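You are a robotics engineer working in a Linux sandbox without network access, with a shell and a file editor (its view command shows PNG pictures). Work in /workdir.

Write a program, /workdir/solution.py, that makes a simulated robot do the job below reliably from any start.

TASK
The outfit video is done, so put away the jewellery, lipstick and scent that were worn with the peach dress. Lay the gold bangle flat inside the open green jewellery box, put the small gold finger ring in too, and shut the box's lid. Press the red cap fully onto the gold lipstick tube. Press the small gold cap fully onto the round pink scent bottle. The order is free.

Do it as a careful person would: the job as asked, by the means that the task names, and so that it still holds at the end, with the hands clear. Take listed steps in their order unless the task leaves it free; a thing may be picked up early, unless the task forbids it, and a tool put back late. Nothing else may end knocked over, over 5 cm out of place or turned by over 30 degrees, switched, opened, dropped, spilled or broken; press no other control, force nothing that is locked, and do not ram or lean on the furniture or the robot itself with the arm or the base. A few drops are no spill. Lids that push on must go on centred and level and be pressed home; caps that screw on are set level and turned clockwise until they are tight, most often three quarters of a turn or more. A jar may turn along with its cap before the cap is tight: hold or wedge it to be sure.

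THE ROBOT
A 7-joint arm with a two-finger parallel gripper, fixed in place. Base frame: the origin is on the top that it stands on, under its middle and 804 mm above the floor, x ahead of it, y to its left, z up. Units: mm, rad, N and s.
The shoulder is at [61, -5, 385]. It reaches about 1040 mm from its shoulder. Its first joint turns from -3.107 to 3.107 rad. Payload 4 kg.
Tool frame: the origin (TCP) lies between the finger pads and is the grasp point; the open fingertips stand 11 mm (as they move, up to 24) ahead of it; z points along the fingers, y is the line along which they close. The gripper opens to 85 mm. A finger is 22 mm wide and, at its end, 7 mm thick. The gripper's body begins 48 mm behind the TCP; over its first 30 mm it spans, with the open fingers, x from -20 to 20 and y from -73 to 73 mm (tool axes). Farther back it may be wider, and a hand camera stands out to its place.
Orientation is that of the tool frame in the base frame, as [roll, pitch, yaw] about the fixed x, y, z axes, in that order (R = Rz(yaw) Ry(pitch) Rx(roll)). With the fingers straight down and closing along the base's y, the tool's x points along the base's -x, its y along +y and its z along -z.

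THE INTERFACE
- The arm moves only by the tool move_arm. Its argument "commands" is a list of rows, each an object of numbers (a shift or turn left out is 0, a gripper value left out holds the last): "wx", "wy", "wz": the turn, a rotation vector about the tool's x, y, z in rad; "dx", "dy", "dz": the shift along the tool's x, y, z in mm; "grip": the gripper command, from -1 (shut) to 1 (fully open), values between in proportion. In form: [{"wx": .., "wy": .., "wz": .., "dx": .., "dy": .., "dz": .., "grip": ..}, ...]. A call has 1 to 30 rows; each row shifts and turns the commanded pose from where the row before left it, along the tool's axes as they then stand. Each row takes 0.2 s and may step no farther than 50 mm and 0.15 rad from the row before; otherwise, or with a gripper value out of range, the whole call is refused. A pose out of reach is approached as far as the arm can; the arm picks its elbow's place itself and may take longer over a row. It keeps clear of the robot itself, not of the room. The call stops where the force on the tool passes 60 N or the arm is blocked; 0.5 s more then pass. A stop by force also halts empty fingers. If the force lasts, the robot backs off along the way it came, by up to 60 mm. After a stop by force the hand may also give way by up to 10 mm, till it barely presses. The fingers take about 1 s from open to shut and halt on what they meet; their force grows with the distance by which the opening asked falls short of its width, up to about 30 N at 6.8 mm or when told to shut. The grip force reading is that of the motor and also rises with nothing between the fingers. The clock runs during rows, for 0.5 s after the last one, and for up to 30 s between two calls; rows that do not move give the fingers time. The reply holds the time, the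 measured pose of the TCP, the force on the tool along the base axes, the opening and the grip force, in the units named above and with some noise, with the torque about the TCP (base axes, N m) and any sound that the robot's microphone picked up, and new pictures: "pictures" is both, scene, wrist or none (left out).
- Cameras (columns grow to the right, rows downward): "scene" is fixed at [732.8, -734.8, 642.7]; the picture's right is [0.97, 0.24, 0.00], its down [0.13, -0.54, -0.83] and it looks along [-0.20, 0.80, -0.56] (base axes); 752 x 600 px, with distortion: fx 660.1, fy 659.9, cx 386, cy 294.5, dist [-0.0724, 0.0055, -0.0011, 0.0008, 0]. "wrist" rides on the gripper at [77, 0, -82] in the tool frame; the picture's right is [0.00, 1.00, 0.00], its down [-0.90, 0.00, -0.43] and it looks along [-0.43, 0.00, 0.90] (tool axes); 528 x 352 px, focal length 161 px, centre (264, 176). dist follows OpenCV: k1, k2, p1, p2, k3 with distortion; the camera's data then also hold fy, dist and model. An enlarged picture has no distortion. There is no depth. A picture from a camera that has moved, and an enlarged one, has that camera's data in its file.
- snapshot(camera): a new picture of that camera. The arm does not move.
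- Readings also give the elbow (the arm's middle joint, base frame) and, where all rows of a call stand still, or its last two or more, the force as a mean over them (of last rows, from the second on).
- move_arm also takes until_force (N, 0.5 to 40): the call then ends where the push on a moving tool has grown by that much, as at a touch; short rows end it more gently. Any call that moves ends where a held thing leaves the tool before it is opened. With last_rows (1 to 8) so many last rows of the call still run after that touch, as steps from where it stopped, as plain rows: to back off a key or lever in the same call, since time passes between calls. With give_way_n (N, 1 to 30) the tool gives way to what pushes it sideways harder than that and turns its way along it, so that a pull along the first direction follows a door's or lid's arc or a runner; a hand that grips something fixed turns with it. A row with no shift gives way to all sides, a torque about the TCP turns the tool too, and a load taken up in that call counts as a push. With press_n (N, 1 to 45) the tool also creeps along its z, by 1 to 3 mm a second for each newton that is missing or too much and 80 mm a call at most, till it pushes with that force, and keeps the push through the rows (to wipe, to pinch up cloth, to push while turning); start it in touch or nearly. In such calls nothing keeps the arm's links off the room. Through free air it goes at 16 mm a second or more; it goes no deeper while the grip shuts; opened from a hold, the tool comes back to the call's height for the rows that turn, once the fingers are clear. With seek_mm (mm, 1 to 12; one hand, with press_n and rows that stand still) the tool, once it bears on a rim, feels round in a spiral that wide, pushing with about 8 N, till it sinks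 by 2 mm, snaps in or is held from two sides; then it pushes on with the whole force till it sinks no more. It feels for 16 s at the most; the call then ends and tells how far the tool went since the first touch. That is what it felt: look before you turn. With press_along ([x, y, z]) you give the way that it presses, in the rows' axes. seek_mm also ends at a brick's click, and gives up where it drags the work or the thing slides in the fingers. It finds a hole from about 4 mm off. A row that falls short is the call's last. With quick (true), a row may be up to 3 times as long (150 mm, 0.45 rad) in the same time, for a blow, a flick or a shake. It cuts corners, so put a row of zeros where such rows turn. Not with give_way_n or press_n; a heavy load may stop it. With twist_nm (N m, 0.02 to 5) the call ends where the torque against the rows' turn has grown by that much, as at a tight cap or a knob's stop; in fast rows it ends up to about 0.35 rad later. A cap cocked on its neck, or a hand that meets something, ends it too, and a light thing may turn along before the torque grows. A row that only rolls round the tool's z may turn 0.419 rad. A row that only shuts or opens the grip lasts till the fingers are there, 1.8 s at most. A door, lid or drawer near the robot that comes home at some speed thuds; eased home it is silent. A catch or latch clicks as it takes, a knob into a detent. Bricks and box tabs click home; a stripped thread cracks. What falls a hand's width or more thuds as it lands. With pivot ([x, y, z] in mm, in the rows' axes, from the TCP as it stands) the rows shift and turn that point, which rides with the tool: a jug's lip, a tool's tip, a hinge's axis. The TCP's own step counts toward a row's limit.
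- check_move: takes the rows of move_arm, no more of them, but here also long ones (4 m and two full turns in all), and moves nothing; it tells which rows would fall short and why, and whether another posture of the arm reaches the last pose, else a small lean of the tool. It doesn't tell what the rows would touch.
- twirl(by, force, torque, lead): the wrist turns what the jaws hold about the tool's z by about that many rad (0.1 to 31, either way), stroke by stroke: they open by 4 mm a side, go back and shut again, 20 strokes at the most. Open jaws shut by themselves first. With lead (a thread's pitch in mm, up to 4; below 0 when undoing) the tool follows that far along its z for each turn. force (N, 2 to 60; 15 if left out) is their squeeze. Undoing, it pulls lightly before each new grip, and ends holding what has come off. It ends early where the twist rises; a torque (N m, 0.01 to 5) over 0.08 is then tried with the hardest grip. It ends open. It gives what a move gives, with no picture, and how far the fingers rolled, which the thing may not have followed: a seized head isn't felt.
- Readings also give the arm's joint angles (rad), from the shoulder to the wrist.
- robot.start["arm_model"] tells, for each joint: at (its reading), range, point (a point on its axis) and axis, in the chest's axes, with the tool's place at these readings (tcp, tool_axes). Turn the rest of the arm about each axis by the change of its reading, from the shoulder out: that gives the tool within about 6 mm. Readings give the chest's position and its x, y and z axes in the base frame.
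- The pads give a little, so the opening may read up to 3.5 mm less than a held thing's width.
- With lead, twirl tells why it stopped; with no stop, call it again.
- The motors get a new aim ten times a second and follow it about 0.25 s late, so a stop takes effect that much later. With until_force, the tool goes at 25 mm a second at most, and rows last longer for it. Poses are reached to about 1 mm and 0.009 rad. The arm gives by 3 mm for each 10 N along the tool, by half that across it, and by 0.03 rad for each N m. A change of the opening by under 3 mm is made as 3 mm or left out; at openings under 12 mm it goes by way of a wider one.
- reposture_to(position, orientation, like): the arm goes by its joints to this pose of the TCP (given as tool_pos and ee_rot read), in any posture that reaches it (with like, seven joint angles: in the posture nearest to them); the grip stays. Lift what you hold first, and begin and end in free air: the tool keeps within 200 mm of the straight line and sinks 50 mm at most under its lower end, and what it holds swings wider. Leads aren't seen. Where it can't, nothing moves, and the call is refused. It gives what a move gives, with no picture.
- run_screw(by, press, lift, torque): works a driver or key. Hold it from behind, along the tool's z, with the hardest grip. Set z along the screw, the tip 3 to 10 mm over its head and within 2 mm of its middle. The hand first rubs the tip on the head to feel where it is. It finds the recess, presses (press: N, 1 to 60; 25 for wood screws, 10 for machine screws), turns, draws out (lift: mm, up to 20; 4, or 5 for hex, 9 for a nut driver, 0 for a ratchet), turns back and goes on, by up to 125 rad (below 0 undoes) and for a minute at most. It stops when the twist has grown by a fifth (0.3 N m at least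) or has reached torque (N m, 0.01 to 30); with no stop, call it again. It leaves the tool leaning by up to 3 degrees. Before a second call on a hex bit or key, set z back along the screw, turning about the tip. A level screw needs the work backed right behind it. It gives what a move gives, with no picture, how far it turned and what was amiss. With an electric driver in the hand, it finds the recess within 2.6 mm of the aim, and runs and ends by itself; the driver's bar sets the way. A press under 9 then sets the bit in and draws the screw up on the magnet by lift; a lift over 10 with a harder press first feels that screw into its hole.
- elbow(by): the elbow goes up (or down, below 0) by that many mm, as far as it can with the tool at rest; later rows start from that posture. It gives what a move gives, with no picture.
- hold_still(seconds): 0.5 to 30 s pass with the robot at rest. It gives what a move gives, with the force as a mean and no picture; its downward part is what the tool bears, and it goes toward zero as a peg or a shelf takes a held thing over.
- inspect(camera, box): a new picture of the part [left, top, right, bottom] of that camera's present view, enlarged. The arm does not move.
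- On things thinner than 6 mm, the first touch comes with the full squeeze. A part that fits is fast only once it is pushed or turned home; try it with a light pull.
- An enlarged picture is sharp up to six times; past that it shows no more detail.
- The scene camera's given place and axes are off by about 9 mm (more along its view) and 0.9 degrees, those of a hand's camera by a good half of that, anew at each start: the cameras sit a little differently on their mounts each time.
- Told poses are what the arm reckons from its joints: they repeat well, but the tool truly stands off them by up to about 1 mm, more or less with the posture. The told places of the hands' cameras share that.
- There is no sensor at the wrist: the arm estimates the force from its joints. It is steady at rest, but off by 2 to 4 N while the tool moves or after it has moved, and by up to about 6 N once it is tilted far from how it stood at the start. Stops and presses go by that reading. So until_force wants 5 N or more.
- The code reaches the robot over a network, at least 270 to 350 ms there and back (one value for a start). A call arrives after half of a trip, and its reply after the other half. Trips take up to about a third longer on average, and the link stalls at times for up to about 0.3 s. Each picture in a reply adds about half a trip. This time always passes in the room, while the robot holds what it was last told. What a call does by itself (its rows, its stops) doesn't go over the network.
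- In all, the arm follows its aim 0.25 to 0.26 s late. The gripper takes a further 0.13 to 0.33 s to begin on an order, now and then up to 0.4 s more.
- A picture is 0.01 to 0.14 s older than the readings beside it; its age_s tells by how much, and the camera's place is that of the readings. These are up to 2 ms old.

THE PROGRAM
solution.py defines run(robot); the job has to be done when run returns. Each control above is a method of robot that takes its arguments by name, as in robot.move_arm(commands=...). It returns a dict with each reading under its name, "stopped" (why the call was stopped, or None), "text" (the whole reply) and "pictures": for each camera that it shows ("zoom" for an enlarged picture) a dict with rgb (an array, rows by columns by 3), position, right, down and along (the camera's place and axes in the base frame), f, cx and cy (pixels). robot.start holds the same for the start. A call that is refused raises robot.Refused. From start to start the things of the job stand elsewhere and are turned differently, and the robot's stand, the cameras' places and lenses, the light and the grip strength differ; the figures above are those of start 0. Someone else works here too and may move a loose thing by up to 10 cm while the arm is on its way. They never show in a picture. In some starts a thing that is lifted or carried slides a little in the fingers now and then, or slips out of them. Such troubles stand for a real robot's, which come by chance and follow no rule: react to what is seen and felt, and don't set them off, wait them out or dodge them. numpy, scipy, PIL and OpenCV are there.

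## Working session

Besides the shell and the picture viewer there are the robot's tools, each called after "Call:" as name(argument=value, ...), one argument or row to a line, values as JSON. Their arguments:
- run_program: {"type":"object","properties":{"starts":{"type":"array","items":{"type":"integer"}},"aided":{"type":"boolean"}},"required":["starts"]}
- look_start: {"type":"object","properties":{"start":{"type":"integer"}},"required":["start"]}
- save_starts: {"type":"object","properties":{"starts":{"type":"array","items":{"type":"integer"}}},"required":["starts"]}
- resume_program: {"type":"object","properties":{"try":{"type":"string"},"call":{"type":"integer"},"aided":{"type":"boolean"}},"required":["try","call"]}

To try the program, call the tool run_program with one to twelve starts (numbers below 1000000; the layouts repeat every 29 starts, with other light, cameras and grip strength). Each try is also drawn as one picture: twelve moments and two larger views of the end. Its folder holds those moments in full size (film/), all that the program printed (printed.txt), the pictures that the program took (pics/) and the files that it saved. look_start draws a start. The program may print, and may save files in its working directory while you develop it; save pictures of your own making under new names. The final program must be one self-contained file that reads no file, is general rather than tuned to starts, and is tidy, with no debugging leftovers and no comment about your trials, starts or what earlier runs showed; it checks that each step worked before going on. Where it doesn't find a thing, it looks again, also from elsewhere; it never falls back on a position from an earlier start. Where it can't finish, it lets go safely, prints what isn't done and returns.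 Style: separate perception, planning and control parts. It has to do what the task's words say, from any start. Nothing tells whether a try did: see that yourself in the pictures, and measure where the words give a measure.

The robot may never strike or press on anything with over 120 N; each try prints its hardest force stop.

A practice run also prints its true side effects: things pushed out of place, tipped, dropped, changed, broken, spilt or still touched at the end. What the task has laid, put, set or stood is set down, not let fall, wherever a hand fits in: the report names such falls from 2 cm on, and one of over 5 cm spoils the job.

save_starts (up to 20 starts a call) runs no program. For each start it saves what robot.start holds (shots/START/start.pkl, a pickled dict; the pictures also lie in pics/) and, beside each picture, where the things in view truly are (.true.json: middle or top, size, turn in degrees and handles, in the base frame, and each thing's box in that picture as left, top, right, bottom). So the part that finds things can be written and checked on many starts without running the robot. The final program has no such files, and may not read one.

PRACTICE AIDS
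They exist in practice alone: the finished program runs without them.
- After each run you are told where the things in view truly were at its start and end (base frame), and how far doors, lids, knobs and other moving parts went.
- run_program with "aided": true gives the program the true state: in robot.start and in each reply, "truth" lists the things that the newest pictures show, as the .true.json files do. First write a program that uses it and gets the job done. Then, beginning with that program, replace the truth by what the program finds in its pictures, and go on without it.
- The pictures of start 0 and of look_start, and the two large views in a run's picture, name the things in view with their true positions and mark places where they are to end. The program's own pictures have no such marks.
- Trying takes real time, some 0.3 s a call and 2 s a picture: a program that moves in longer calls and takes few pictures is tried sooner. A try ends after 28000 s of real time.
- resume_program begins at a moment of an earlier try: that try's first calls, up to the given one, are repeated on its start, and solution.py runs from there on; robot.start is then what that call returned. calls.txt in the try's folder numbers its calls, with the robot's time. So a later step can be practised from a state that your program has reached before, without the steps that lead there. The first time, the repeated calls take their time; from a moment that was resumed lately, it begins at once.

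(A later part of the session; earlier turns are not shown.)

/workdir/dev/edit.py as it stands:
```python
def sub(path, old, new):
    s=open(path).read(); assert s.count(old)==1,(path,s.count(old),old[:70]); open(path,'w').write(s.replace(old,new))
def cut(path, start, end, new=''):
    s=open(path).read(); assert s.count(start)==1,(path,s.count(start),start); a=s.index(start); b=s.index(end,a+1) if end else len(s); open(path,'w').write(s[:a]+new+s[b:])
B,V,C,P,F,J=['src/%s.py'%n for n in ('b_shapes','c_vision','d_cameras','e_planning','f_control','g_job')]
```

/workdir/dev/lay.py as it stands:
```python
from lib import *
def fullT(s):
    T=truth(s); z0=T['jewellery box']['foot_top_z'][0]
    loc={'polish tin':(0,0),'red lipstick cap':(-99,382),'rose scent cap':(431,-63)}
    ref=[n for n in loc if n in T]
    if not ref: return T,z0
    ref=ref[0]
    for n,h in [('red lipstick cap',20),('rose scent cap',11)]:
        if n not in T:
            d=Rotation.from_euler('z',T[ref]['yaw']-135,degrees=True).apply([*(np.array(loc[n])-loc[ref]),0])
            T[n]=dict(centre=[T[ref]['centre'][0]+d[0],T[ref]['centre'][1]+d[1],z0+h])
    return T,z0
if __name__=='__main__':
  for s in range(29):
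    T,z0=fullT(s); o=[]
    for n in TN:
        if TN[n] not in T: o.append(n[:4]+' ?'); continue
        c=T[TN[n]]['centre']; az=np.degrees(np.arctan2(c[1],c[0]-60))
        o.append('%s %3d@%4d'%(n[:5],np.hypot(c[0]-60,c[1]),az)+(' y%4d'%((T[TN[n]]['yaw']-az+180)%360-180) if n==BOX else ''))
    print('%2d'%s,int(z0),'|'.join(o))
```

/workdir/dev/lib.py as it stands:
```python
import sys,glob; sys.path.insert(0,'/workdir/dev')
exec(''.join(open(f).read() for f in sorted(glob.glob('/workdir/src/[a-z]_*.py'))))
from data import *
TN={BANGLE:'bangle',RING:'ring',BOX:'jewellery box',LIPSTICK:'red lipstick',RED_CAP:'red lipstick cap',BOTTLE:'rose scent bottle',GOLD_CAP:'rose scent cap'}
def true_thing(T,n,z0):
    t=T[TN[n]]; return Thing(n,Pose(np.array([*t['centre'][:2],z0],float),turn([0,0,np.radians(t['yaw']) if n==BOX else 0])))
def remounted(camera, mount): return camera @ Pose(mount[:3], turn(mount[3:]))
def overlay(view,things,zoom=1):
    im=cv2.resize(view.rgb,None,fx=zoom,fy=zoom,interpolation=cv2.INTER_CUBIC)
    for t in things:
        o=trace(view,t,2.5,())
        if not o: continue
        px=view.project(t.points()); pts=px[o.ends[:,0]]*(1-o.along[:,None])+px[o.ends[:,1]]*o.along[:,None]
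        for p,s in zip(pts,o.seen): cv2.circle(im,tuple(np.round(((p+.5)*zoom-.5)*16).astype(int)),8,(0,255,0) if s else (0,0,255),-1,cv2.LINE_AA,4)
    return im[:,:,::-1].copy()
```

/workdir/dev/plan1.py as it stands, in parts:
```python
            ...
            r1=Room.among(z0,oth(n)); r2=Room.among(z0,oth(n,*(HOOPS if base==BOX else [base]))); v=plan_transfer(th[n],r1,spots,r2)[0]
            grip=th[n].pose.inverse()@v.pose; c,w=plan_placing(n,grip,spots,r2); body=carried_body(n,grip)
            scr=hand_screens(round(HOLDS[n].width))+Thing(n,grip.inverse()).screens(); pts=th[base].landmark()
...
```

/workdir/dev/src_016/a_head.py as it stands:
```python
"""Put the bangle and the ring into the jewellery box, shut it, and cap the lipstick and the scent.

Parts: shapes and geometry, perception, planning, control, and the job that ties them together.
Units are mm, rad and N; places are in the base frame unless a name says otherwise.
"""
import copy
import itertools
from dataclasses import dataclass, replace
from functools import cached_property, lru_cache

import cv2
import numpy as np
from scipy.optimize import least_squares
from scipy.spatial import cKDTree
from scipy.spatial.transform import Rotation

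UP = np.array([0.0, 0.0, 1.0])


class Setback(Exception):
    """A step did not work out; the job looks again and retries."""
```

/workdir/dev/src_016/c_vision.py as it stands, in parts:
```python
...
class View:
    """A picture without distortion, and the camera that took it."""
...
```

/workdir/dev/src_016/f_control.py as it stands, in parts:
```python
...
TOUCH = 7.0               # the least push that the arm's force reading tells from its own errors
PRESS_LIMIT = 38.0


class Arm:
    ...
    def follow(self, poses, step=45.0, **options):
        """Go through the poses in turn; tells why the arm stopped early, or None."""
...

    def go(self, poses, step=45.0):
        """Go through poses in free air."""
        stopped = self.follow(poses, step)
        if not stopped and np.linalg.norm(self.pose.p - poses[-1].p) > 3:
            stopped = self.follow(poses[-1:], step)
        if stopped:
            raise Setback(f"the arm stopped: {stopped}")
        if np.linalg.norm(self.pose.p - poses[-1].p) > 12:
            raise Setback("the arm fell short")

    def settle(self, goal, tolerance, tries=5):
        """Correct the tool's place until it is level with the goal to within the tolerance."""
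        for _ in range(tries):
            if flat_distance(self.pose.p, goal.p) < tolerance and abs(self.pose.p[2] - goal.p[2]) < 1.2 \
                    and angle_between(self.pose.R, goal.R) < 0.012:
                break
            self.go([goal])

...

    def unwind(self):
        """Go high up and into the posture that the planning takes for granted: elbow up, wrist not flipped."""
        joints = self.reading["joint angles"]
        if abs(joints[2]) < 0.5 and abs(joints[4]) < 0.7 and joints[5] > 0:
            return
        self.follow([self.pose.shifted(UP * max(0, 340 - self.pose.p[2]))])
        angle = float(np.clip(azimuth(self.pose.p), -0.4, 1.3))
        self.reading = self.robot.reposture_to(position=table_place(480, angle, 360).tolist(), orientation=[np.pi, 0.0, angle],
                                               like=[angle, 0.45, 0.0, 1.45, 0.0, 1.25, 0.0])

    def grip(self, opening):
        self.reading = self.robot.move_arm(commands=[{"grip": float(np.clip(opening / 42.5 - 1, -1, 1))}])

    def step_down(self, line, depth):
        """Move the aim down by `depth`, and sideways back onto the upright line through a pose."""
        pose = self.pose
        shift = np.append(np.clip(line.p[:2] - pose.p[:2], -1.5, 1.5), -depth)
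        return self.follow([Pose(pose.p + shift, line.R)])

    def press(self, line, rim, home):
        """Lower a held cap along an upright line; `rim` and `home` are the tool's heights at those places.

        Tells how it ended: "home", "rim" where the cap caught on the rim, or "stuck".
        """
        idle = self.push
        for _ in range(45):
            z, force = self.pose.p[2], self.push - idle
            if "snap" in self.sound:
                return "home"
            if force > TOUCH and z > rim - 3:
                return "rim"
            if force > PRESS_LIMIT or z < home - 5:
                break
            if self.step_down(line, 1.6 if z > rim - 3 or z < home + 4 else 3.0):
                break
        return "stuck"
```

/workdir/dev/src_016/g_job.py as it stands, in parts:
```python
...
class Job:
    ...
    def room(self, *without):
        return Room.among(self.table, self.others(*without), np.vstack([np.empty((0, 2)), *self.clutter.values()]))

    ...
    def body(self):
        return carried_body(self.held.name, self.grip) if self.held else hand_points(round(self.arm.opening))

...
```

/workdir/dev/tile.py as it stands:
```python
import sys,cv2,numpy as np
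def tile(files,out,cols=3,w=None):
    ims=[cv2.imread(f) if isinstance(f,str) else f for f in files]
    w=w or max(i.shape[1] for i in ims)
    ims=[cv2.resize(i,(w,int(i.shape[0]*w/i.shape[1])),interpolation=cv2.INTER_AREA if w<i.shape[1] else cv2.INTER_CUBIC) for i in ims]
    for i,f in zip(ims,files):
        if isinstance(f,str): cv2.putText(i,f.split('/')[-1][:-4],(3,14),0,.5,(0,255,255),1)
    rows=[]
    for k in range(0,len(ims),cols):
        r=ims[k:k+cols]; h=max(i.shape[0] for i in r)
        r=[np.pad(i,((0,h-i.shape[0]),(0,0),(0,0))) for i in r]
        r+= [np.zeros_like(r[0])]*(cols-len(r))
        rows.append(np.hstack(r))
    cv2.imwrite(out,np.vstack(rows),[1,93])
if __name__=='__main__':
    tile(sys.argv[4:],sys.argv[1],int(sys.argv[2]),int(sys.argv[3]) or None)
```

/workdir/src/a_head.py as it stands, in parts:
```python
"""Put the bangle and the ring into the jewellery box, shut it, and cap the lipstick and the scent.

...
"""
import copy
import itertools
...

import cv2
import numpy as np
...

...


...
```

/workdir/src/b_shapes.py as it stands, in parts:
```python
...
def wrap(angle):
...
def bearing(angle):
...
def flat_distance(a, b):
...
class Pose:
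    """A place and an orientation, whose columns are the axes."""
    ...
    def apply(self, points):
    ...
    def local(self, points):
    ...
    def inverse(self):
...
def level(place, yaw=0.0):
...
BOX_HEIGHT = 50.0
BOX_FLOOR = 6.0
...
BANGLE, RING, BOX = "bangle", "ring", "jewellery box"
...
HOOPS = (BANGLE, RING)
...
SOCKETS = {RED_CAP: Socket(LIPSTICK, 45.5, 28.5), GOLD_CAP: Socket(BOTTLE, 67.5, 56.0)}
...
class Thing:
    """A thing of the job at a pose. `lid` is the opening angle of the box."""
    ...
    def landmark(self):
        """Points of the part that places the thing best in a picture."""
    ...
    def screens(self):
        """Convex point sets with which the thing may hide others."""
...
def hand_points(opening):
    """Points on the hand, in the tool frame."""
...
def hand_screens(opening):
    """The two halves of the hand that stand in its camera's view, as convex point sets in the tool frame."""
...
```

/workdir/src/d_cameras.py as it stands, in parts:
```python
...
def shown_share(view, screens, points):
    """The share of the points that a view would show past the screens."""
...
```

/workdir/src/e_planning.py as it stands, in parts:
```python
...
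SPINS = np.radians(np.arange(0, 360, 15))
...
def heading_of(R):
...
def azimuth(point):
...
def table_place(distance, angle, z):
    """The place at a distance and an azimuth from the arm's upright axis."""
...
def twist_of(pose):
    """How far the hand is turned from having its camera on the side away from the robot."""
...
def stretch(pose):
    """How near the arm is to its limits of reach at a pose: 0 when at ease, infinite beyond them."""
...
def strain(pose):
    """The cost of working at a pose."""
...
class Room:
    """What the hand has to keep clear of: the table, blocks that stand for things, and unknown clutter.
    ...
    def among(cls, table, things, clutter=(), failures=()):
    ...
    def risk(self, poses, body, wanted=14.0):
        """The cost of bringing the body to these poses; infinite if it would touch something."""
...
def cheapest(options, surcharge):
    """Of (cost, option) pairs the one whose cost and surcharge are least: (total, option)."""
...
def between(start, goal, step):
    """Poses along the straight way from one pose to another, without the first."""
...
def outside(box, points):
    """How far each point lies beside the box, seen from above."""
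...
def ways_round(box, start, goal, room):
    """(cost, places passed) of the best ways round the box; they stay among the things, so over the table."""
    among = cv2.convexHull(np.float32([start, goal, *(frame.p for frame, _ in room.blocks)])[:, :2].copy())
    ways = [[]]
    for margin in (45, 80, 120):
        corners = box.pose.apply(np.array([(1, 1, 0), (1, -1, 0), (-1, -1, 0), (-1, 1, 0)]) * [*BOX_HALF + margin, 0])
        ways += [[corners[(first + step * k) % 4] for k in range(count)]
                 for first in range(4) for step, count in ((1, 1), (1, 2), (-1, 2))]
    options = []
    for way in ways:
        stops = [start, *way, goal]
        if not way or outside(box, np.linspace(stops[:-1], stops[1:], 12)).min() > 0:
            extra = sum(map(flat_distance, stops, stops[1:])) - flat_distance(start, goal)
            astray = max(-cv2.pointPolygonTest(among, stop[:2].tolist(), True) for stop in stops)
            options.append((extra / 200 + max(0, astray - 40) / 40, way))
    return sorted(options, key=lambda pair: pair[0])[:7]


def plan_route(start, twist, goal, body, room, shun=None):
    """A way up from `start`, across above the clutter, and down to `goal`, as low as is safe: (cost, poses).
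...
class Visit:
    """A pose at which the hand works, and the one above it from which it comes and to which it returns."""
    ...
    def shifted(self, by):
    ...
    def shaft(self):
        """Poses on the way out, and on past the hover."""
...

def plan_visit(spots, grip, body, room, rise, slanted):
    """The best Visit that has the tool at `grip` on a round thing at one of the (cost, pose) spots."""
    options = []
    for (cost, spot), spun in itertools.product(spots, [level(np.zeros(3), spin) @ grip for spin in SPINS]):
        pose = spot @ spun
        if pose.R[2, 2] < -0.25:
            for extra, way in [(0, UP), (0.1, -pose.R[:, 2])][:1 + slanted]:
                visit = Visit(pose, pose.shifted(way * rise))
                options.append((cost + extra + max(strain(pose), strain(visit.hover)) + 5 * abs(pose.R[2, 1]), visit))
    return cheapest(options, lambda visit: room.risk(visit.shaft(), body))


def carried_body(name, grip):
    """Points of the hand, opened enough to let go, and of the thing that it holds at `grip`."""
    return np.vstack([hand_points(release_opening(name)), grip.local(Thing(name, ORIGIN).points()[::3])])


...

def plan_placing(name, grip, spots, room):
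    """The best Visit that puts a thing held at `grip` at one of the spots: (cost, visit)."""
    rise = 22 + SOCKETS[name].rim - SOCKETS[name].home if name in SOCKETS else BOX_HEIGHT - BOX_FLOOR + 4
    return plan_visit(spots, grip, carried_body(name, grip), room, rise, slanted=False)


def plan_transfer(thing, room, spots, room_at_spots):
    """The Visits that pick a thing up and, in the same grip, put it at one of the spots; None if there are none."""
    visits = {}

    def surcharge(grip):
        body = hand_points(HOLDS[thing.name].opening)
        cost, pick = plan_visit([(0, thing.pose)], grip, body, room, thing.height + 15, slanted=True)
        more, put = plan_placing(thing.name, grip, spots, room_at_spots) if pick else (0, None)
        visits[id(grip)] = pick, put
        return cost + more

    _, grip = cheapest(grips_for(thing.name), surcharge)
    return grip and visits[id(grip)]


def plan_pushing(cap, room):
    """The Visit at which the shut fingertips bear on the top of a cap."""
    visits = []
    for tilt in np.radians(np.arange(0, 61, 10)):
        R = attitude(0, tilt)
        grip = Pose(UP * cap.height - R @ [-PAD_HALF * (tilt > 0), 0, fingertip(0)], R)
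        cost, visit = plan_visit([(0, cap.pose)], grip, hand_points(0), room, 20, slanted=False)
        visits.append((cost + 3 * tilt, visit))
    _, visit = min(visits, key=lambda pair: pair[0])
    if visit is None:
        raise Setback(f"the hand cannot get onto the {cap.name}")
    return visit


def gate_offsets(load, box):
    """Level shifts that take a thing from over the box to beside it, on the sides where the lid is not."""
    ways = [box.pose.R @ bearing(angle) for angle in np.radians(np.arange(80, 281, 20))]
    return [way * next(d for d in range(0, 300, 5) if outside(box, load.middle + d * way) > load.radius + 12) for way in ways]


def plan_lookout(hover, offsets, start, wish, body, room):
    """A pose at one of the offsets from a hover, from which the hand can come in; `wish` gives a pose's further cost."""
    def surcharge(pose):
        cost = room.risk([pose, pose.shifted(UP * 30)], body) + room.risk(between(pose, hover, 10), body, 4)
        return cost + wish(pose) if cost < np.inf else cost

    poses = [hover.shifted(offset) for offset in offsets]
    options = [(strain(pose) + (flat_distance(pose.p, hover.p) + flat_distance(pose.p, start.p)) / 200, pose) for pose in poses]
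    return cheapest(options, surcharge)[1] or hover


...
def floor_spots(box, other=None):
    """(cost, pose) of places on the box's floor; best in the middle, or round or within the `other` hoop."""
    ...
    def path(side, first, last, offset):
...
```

View /tmp/t.png

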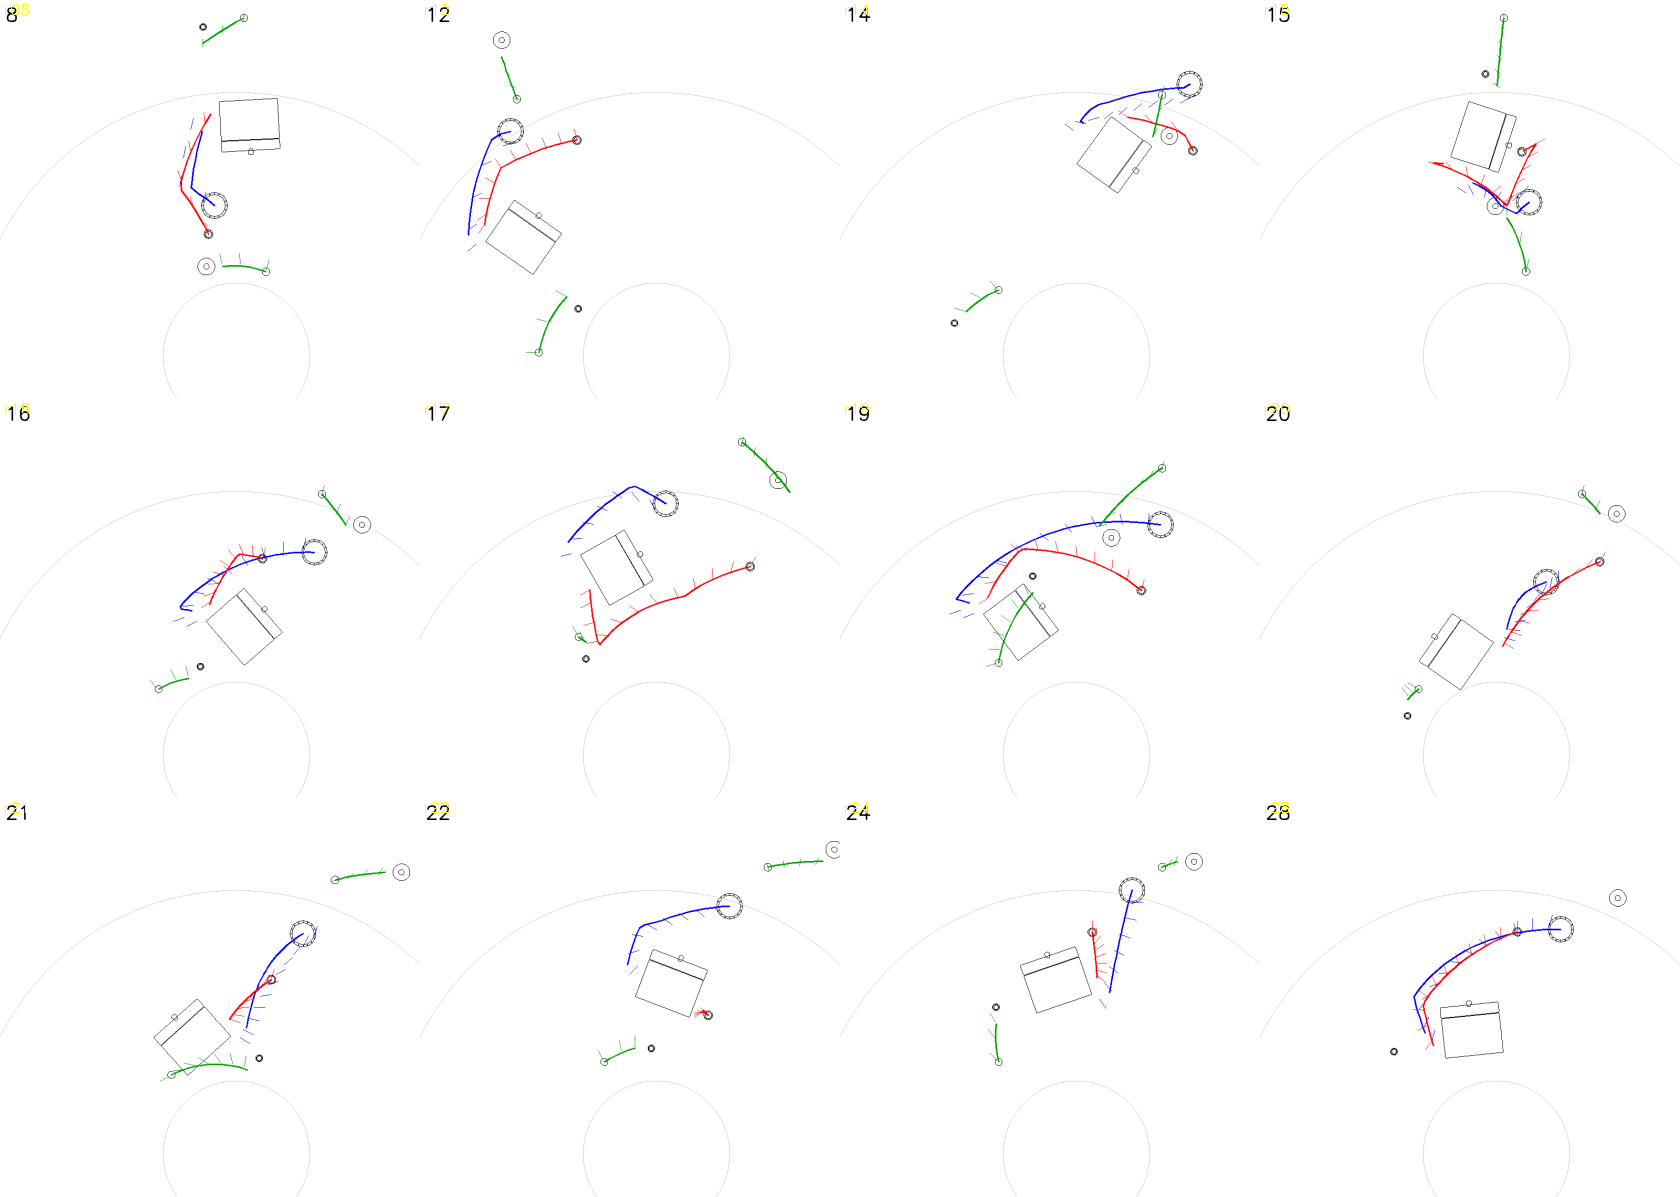

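```bash
cd /workdir; python - <<'E'
import sys; sys.path.insert(0,'dev')
from edit import *
sub(P,"max(0, astray - 40) / 40, way))","max(0, astray - 30) / 20, way))")
cut(P,'def plan_visit(','def carried_body(','''def plan_visit(spots, grip, body, room, rise, slanted=False, origin=None):
    """The best Visit that has the tool at `grip` on a round thing at one of the (cost, pose) spots: (cost, visit).

    The hand leaves straight up or, if `slanted`, also along its fingers; it likes to face the place `origin`.
    """
    options = []
    for (cost, spot), spun in itertools.product(spots, [level(np.zeros(3), spin) @ grip for spin in SPINS]):
        pose = spot @ spun
        if pose.R[2, 2] < -0.25:
            away = 0 if origin is None else abs(wrap(heading_of(pose.R) - np.arctan2(*(origin - pose.p)[1::-1])))
            for extra, way in [(0, UP), (0.1, -pose.R[:, 2])][:1 + slanted]:
                visit = Visit(pose, pose.shifted(way * rise))
                effort = max(strain(pose), strain(visit.hover)) + 5 * abs(pose.R[2, 1]) + 0.3 * away
                options.append((cost + extra + effort, visit))
    return cheapest(options, lambda visit: room.risk(visit.shaft(), body))


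''')
cut(P,'def plan_placing(','def plan_transfer(','''def plan_placing(name, grip, origin, spots, room):
    """The best Visit that puts a thing, held at `grip` and brought from `origin`, at one of the spots: (cost, visit)."""
    if name in SOCKETS:
        return plan_visit(spots, grip, carried_body(name, grip), room, 22 + SOCKETS[name].rim - SOCKETS[name].home)
    return plan_visit(spots, grip, carried_body(name, grip), room, BOX_HEIGHT - BOX_FLOOR + 4, origin=origin)


''')
sub(P,"plan_placing(thing.name, grip, spots, room_at_spots)","plan_placing(thing.name, grip, thing.middle, spots, room_at_spots)")
sub(P,"hand_points(0), room, 20, slanted=False)","hand_points(0), room, 20)")
s=open('dev/plan1.py').read()
s=s.replace("plan_placing(n,grip,spots,r2)","plan_placing(n,grip,th[n].middle,spots,r2)")
open('dev/plan1.py','w').write(s)

# control
cut(F,'    def go(self','    def settle(','''    def go(self, poses, step=45.0):
        """Go through poses in free air."""
        stopped = self.follow(poses, step)
        if not stopped and 3 < np.linalg.norm(self.pose.p - poses[-1].p) < 40:
            stopped = self.follow(poses[-1:], step)
        if stopped:
            raise Setback(f"the arm {stopped}")
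        if np.linalg.norm(self.pose.p - poses[-1].p) > 12:
            raise Setback("the arm fell short")

    def rise(self, by):
        self.follow([self.pose.shifted(UP * by)], 20)

''')
cut(F,'    def unwind(self','    def grip(','''    def unwind(self):
        """Go high up and into the posture that the planning takes for granted: elbow up, wrist not flipped."""
        joints = self.reading["joint angles"]
        if abs(joints[2]) < 0.5 and abs(joints[4]) < 0.7 and joints[5] > 0:
            return
        self.follow([self.pose.shifted(UP * max(0, 340 - self.pose.p[2]))])
        angle = float(np.clip(azimuth(self.pose.p), -0.4, 1.3))
        with suppress(self.robot.Refused):
            self.reading = self.robot.reposture_to(position=table_place(480, angle, 360).tolist(), orientation=[np.pi, 0.0, angle],
                                                   like=[angle, 0.45, 0.0, 1.45, 0.0, 1.25, 0.0])

''')
cut(F,'    def press(self',None,'''    def press(self, line, rim, home):
        """Push down along an upright line; `rim` and `home` are the tool's heights with the cap at those places.

        Tells how it ended: "home" at a snap, "rim" where the cap caught on the rim, or "stuck".
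        """
        idle, outcome = self.push, "stuck"
        for _ in range(50):
            z, force = self.pose.p[2], self.push - idle
            if "snap" in self.sound:
                outcome = "home"
            if force > TOUCH and z > rim - 3:
                return "rim"
            if force > (SEATING_PRESS if outcome == "home" else PRESS_LIMIT) or z < home - 5:
                break
            if self.step_down(line, 1.6 if z > rim - 3 or z < home + 4 else 3.0):
                break
        self.rise(0.3 * max(0, self.push - idle - 3))
        return outcome

''')
sub(F,"PRESS_LIMIT = 38.0\n","SEATING_PRESS = 12.0      # on a cap that has snapped\nPRESS_LIMIT = 38.0\n")
sub('src/a_head.py','from dataclasses','from contextlib import suppress\nfrom dataclasses')
E
cd dev; export OMP_NUM_THREADS=1; (python plan1.py "range(0,16)" p > /tmp/a.txt 2>&1 & python plan1.py "range(16,29)" p > /tmp/b.txt 2>&1; wait); cat /tmp/a.txt /tmp/b.txt | sed 's/ push[^|]*\/..//g' | awk -F'|' '{n=split($NF,a," "); print $1"|"$2, a[n]}'; python tile.py /tmp/t.png 4 420 /tmp/r{08,12,14,15,16,17,19,20,21,22,24,28}.png
```

```text
 0 len 337 top  82 out  48 shown 0.2 | len 163 top  82 out  28 shown 0.8  1s
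 1 len 316 top  82 out  49 shown 0.5 | len 220 top  82 out  28 shown 0.8  4s
 2 len 198 top  82 out  48 shown 0.2 | len 241 top  82 out  25 shown 0.4  1s
 3 len 341 top  82 out  48 shown 0.2 | len 179 top  82 out  26 shown 0.4  1s
 4 len 319 top  82 out  41 shown 0.6 | len 118 top  82 out  25 shown 0.4  3s
 5 len 225 top  82 out  48 shown 0.2 | len 204 top  82 out  26 shown 0.4  2s
 6 len 273 top  82 out  48 shown 0.2 | len 152 top  82 out  26 shown 0.4  1s
 7 len 278 top  82 out  48 shown 0.2 | len 321 top  82 out  28 shown 0.8  2s
 8 len 641 top 196 out  35 shown 0.5 | len 518 top 116 out  28 shown 0.8  7s
 9 len 356 top  82 out  49 shown 0.5 | len 164 top  82 out  25 shown 0.4  1s
10 len 296 top  82 out  51 shown 0.2 | len 152 top  82 out  26 shown 0.4  1s
11 len 309 top  82 out  48 shown 0.2 | len 465 top  82 out  26 shown 0.4 1s 1s
12 len 422 top  86 out  48 shown 0.2 | len 480 top  86 out  28 shown 0.8  28s
13 len 139 top  82 out  48 shown 0.2 | len 225 top  82 out  26 shown 0.4  2s
14 len 405 top  82 out  40 shown 0.4 | len 440 top 147 out  25 shown 0.8  24s
15 len 508 top 151 out  48 shown 0.2 | len 757 top 196 out  26 shown 0.7  25s
16 len 547 top 112 out  48 shown 0.2 | len 351 top 112 out  28 shown 0.8  7s
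17 len 525 top 147 out  48 shown 0.2 | len 779 top 112 out  25 shown 0.4  22s
18 len 483 top  86 out  48 shown 0.4 | len 260 top  86 out  26 shown 0.4  5s
19 len 737 top 112 out  48 shown 0.2 | len 694 top 147 out  28 shown 0.8  31s
20 len 275 top  82 out  50 shown 0.2 | len 453 top  82 out  27 shown 0.1  3s
21 len 406 top  82 out  48 shown 0.2 | len 256 top  82 out  28 shown 0.6  3s
22 len 726 top 116 out  41 shown 0.2 | len 122 top  86 out  24 shown 0.6  20s
23 len 339 top  82 out  52 shown 0.6 | len 193 top  82 out  26 shown 0.4  3s
24 len 382 top  82 out  48 shown 0.2 | len 224 top  82 out  28 shown 0.6  5s
25 len 155 top  82 out  48 shown 0.2 | len 128 top  82 out  26 shown 0.4  1s
26 len 268 top  82 out  49 shown 0.5 | len 135 top  82 out  25 shown 0.4  1s
27 len 350 top  82 out  52 shown 0.6 | len 172 top  82 out  26 shown 0.4  2s
28 len 879 top 192 out  48 shown 0.6 | len 604 top 112 out  28 shown 0.6 15s 15s
```

View /tmp/t.png

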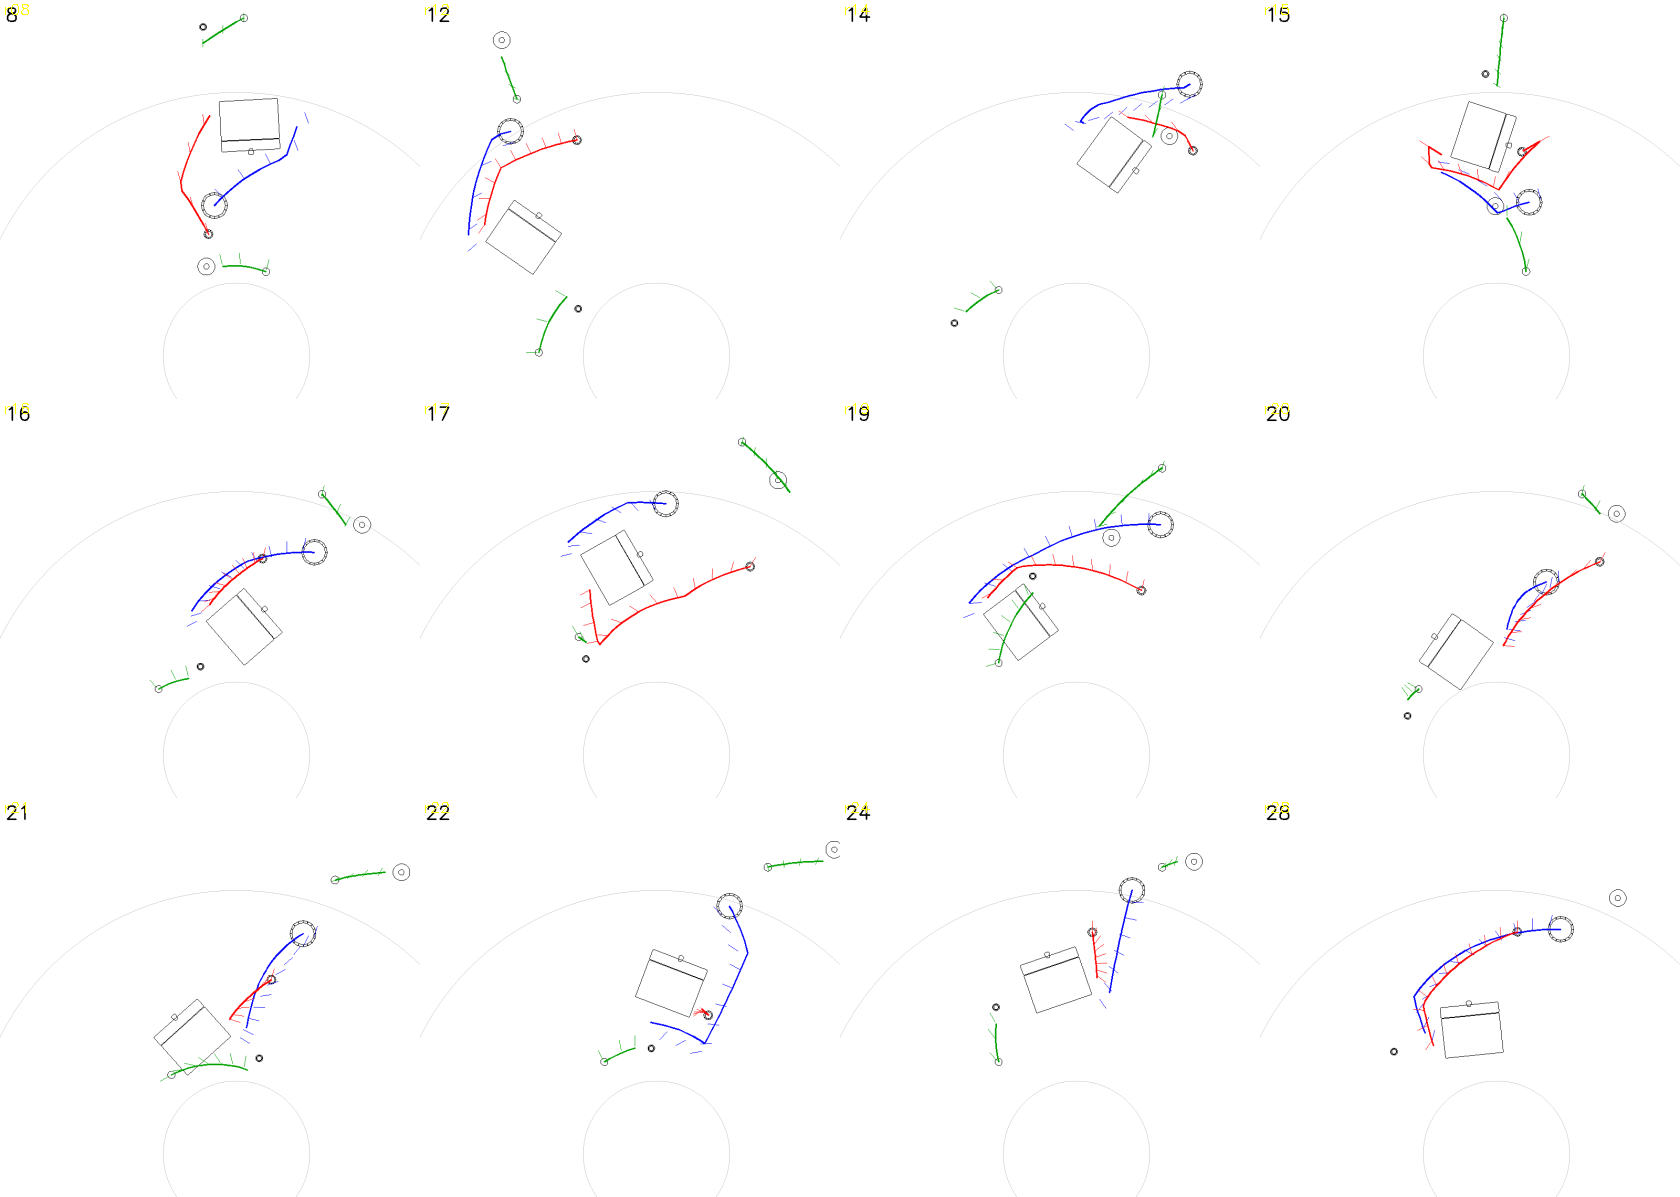

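```bash
cd /workdir/dev; cat > /tmp/g.py <<'E'
import sys; sys.path.insert(0,'/workdir/dev')
from lay import *
seat=Pose(np.array([77,0,-81.5]),np.array([[0,1,0],[-.9027,0,-.4301],[-.4301,0,.9027]]).T)
eye=View(np.zeros((352,528,3),np.uint8),seat,161,(264,176))
for s,n in [(28,BANGLE),(16,BANGLE),(8,BANGLE)]:
    T,z0=fullT(s); th={k:true_thing(T,k,z0) for k in TN if TN[k] in T}
    oth=lambda *x:[t for n,t in th.items() if n not in x]
    spots=floor_spots(th[BOX]); r1=Room.among(z0,oth(n)); r2=Room.among(z0,oth(*HOOPS)); v,w=plan_transfer(th[n],r1,spots,r2)
    grip=th[n].pose.inverse()@v.pose; body=carried_body(n,grip)
    print(s,'put twist',twist_of(w.pose),'pick',twist_of(v.pose),th[BOX].pose.local(w.pose.p))
    scr=hand_screens(6)+Thing(n,grip.inverse()).screens(); pts=th[BOX].landmark()
    for o in gate_offsets(Thing(n,w.hover@grip.inverse()),th[BOX]):
        p=w.hover.shifted(o); c,rt=plan_route(v.hover,twist_of(v.hover),p,body,r1,th[BOX])
        print(th[BOX].pose.local(p.p)[:2].round(),'strain %.1f stretch %.1f tw %.1f dist %.1f risk %.1f in %.1f shown %.1f route %.1f'%(strain(p),stretch(p),twist_of(p),(np.linalg.norm(o)+flat_distance(p.p,v.hover.p))/200,r2.risk([p,p.shifted(UP*30)],body),r2.risk(between(p,w.hover,10),body,4),shown_share(eye,scr,p.local(pts)),c), rt and round(max(q.p[2] for q in rt)))
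E
OMP_NUM_THREADS=1 python /tmp/g.py
```

```text
28 put twist 2.8118142217883246 pick -0.03386335902262516 [ -8.33397325 -10.10281161  30.13733333]
[11. 98.] strain 1.5 stretch 0.5 tw 2.5 dist 2.7 risk 2.0 in 0.0 shown 0.6 route 1.8 136
[-27.  98.] strain 1.7 stretch 0.8 tw 2.5 dist 2.8 risk 2.0 in 0.0 shown 0.6 route 2.0 171
[-71.  98.] strain 2.1 stretch 1.2 tw 2.4 dist 3.0 risk 0.3 in 0.0 shown 0.2 route 2.2 171
[-108.   73.] strain inf stretch inf tw 2.4 dist 3.1 risk 0.0 in 0.0 shown 0.1 route inf None
[-112.   28.] strain inf stretch inf tw 2.6 dist 2.9 risk 0.0 in 0.0 shown 0.1 route inf None
[-113.  -10.] strain inf stretch inf tw 2.8 dist 2.8 risk 0.0 in 0.0 shown 0.1 route inf None
[-112.  -48.] strain inf stretch inf tw 3.0 dist 2.7 risk 0.0 in 0.0 shown 0.2 route inf None
[-112.  -97.] strain inf stretch inf tw -3.1 dist 2.7 risk 0.0 in 0.0 shown 0.5 route inf None
[ -91. -153.] strain inf stretch 2.5 tw -2.9 dist 2.7 risk 0.0 in 0.0 shown 0.6 route 0.5 106
[ -34. -158.] strain inf stretch 0.8 tw -3.0 dist 2.3 risk 0.0 in 0.0 shown 0.5 route 0.2 106
[  18. -158.] strain inf stretch 0.5 tw -3.1 dist 2.1 risk 0.0 in 0.2 shown 0.5 route 0.1 106
16 put twist 2.070971434406111 pick 0.05047595925913839 [ -8.33397325 -17.10281161  30.13733333]
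[12. 96.] strain 0.7 stretch 0.2 tw 1.9 dist 1.9 risk 2.0 in 0.0 shown 0.6 route 1.4 216
[-28.  96.] strain 0.8 stretch 0.3 tw 1.8 dist 2.1 risk 2.0 in 0.0 shown 0.5 route 0.9 171
[-73.  95.] strain 0.9 stretch 0.4 tw 1.7 dist 2.4 risk 0.1 in 0.0 shown 0.2 route 0.5 136
[-108.   66.] strain 1.1 stretch 0.7 tw 1.7 dist 2.6 risk 0.0 in 0.0 shown 0.0 route 1.3 106
[-112.   21.] strain 1.5 stretch 1.0 tw 1.7 dist 2.5 risk 0.1 in 0.0 shown 0.1 route 2.3 106
[-113.  -17.] strain 3.5 stretch 3.0 tw 1.8 dist 2.5 risk 3.1 in 0.0 shown 0.2 route 2.8 106
[-112.  -55.] strain inf stretch inf tw 1.9 dist 2.6 risk 1.3 in 0.0 shown 0.2 route inf None
[-112. -104.] strain inf stretch inf tw 2.0 dist 2.8 risk 0.0 in 0.0 shown 0.5 route inf None
[ -88. -156.] strain inf stretch inf tw 2.3 dist 2.9 risk 0.0 in 0.0 shown 0.6 route inf None
[ -34. -160.] strain inf stretch inf tw 2.5 dist 2.6 risk 0.0 in 0.0 shown 0.5 route inf None
[  17. -160.] strain 3.7 stretch 2.8 tw 2.5 dist 2.4 risk 0.0 in 0.0 shown 0.5 route 1.8 136
8 put twist 0.39317534723537273 pick 0.6995793323372497 [-8.33397325 17.10281161 30.13733333]
[ 17. 160.] strain 0.1 stretch 0.0 tw 0.6 dist 2.3 risk 0.0 in 0.0 shown 0.5 route 1.5 220
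[-34. 160.] strain 1.4 stretch 1.3 tw 0.6 dist 2.4 risk 0.0 in 0.0 shown 0.5 route 2.5 140
[-88. 156.] strain inf stretch inf tw 0.6 dist 2.7 risk 0.0 in 0.0 shown 0.6 route inf None
[-112.  104.] strain inf stretch inf tw 0.5 dist 2.5 risk 0.0 in 0.0 shown 0.5 route inf None
[-112.   55.] strain inf stretch inf tw 0.4 dist 2.3 risk 0.0 in 0.0 shown 0.2 route inf None
[-113.   17.] strain inf stretch inf tw 0.4 dist 2.2 risk 0.0 in 0.0 shown 0.2 route inf None
[-112.  -21.] strain inf stretch inf tw 0.3 dist 2.2 risk 0.0 in 0.0 shown 0.1 route inf None
[-108.  -66.] strain inf stretch inf tw 0.3 dist 2.2 risk 0.0 in 0.0 shown 0.0 route inf None
[-73. -95.] strain 1.5 stretch 1.4 tw 0.2 dist 2.0 risk 0.1 in 0.0 shown 0.2 route 0.9 110
[-28. -96.] strain 0.0 stretch 0.0 tw 0.2 dist 1.7 risk 2.0 in 0.0 shown 0.5 route 0.6 110
[ 12. -96.] strain 0.0 stretch 0.0 tw 0.2 dist 1.5 risk 2.0 in 0.0 shown 0.6 route 0.8 110
```

```bash
cd /workdir; python - <<'E'
import sys; sys.path.insert(0,'dev')
from edit import *
sub(P,"max(0, astray - 30) / 20, way))","max(0, astray - 40) / 30, way))")
cut(P,'def plan_visit(','def carried_body(','''def plan_visit(spots, grip, body, room, rise, slanted=False, entry=None):
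    """The best Visit that has the tool at `grip` on a round thing at one of the (cost, pose) spots: (cost, visit).

    The hand leaves straight up or, if `slanted`, also along its fingers. It is best if the hand can also
    stand at the offset `entry` from the hover.
    """
    options = []
    for (cost, spot), spun in itertools.product(spots, [level(np.zeros(3), spin) @ grip for spin in SPINS]):
        pose = spot @ spun
        if pose.R[2, 2] < -0.25:
            for extra, way in [(0, UP), (0.1, -pose.R[:, 2])][:1 + slanted]:
                visit = Visit(pose, pose.shifted(way * rise))
                effort = max(strain(pose), strain(visit.hover)) + 5 * abs(pose.R[2, 1])
                entering = 0 if entry is None else 0.5 * min(strain(visit.hover.shifted(entry)), 4)
                options.append((cost + extra + effort + entering, visit))
    return cheapest(options, lambda visit: room.risk(visit.shaft(), body))


''')
sub(P,'''    return plan_visit(spots, grip, carried_body(name, grip), room, BOX_HEIGHT - BOX_FLOOR + 4, origin=origin)''','''    spot = spots[0][1]
    entry = 140 * np.sign(spot.local(origin)[1]) * spot.R[:, 1]
    return plan_visit(spots, grip, carried_body(name, grip), room, BOX_HEIGHT - BOX_FLOOR + 4, entry=entry)''')
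cut(P,'def gate_offsets(','def plan_lookout(','''def gate_offsets(hover, body, box):
    """Level shifts that take the fingertips and what they hold from over the box to beside it, away from the lid."""
    tips = hover.apply(body[body[:, 2] > 15])
    ways = [box.pose.R @ bearing(angle) for angle in np.radians(np.arange(80, 281, 20))]
    return [way * next(d for d in range(0, 400, 5) if outside(box, tips + d * way).min() > 12) for way in ways]


''')
s=open('dev/plan1.py').read()
s=s.replace("gate_offsets(Thing(n,w.hover@grip.inverse()),th[BOX])","gate_offsets(w.hover,body,th[BOX])")
open('dev/plan1.py','w').write(s)
E
cd dev; export OMP_NUM_THREADS=1; (python plan1.py "range(0,16)" p > /tmp/a.txt 2>&1 & python plan1.py "range(16,29)" p > /tmp/b.txt 2>&1; wait); cat /tmp/a.txt /tmp/b.txt | sed 's/ push[^|]*\/..//g' | awk -F'|' '{n=split($NF,a," "); print $1"|"$2, a[n]}' | awk '$5>90 || $14>90 || $7<20 || $16<20 || /FAIL/'; python tile.py /tmp/t.png 4 400 /tmp/r{08,12,14,15,17,19,22,28}.png
```

```text
 8 len 332 top  86 out  49 shown 0.5 | len 521 top 116 out  39 shown 0.6  3s
14 len 258 top  82 out  64 shown 0.8 | len 429 top 147 out  40 shown 0.6  11s
15 len 351 top 116 out  49 shown 0.5 | len 561 top 151 out  44 shown 0.8  21s
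22 len 652 top 196 out  45 shown 0.8 | len 104 top  86 out  43 shown 0.6  16s
28 len 691 top 112 out  66 shown 0.8 | len 392 top  82 out  44 shown 0.6 6s 6s
```

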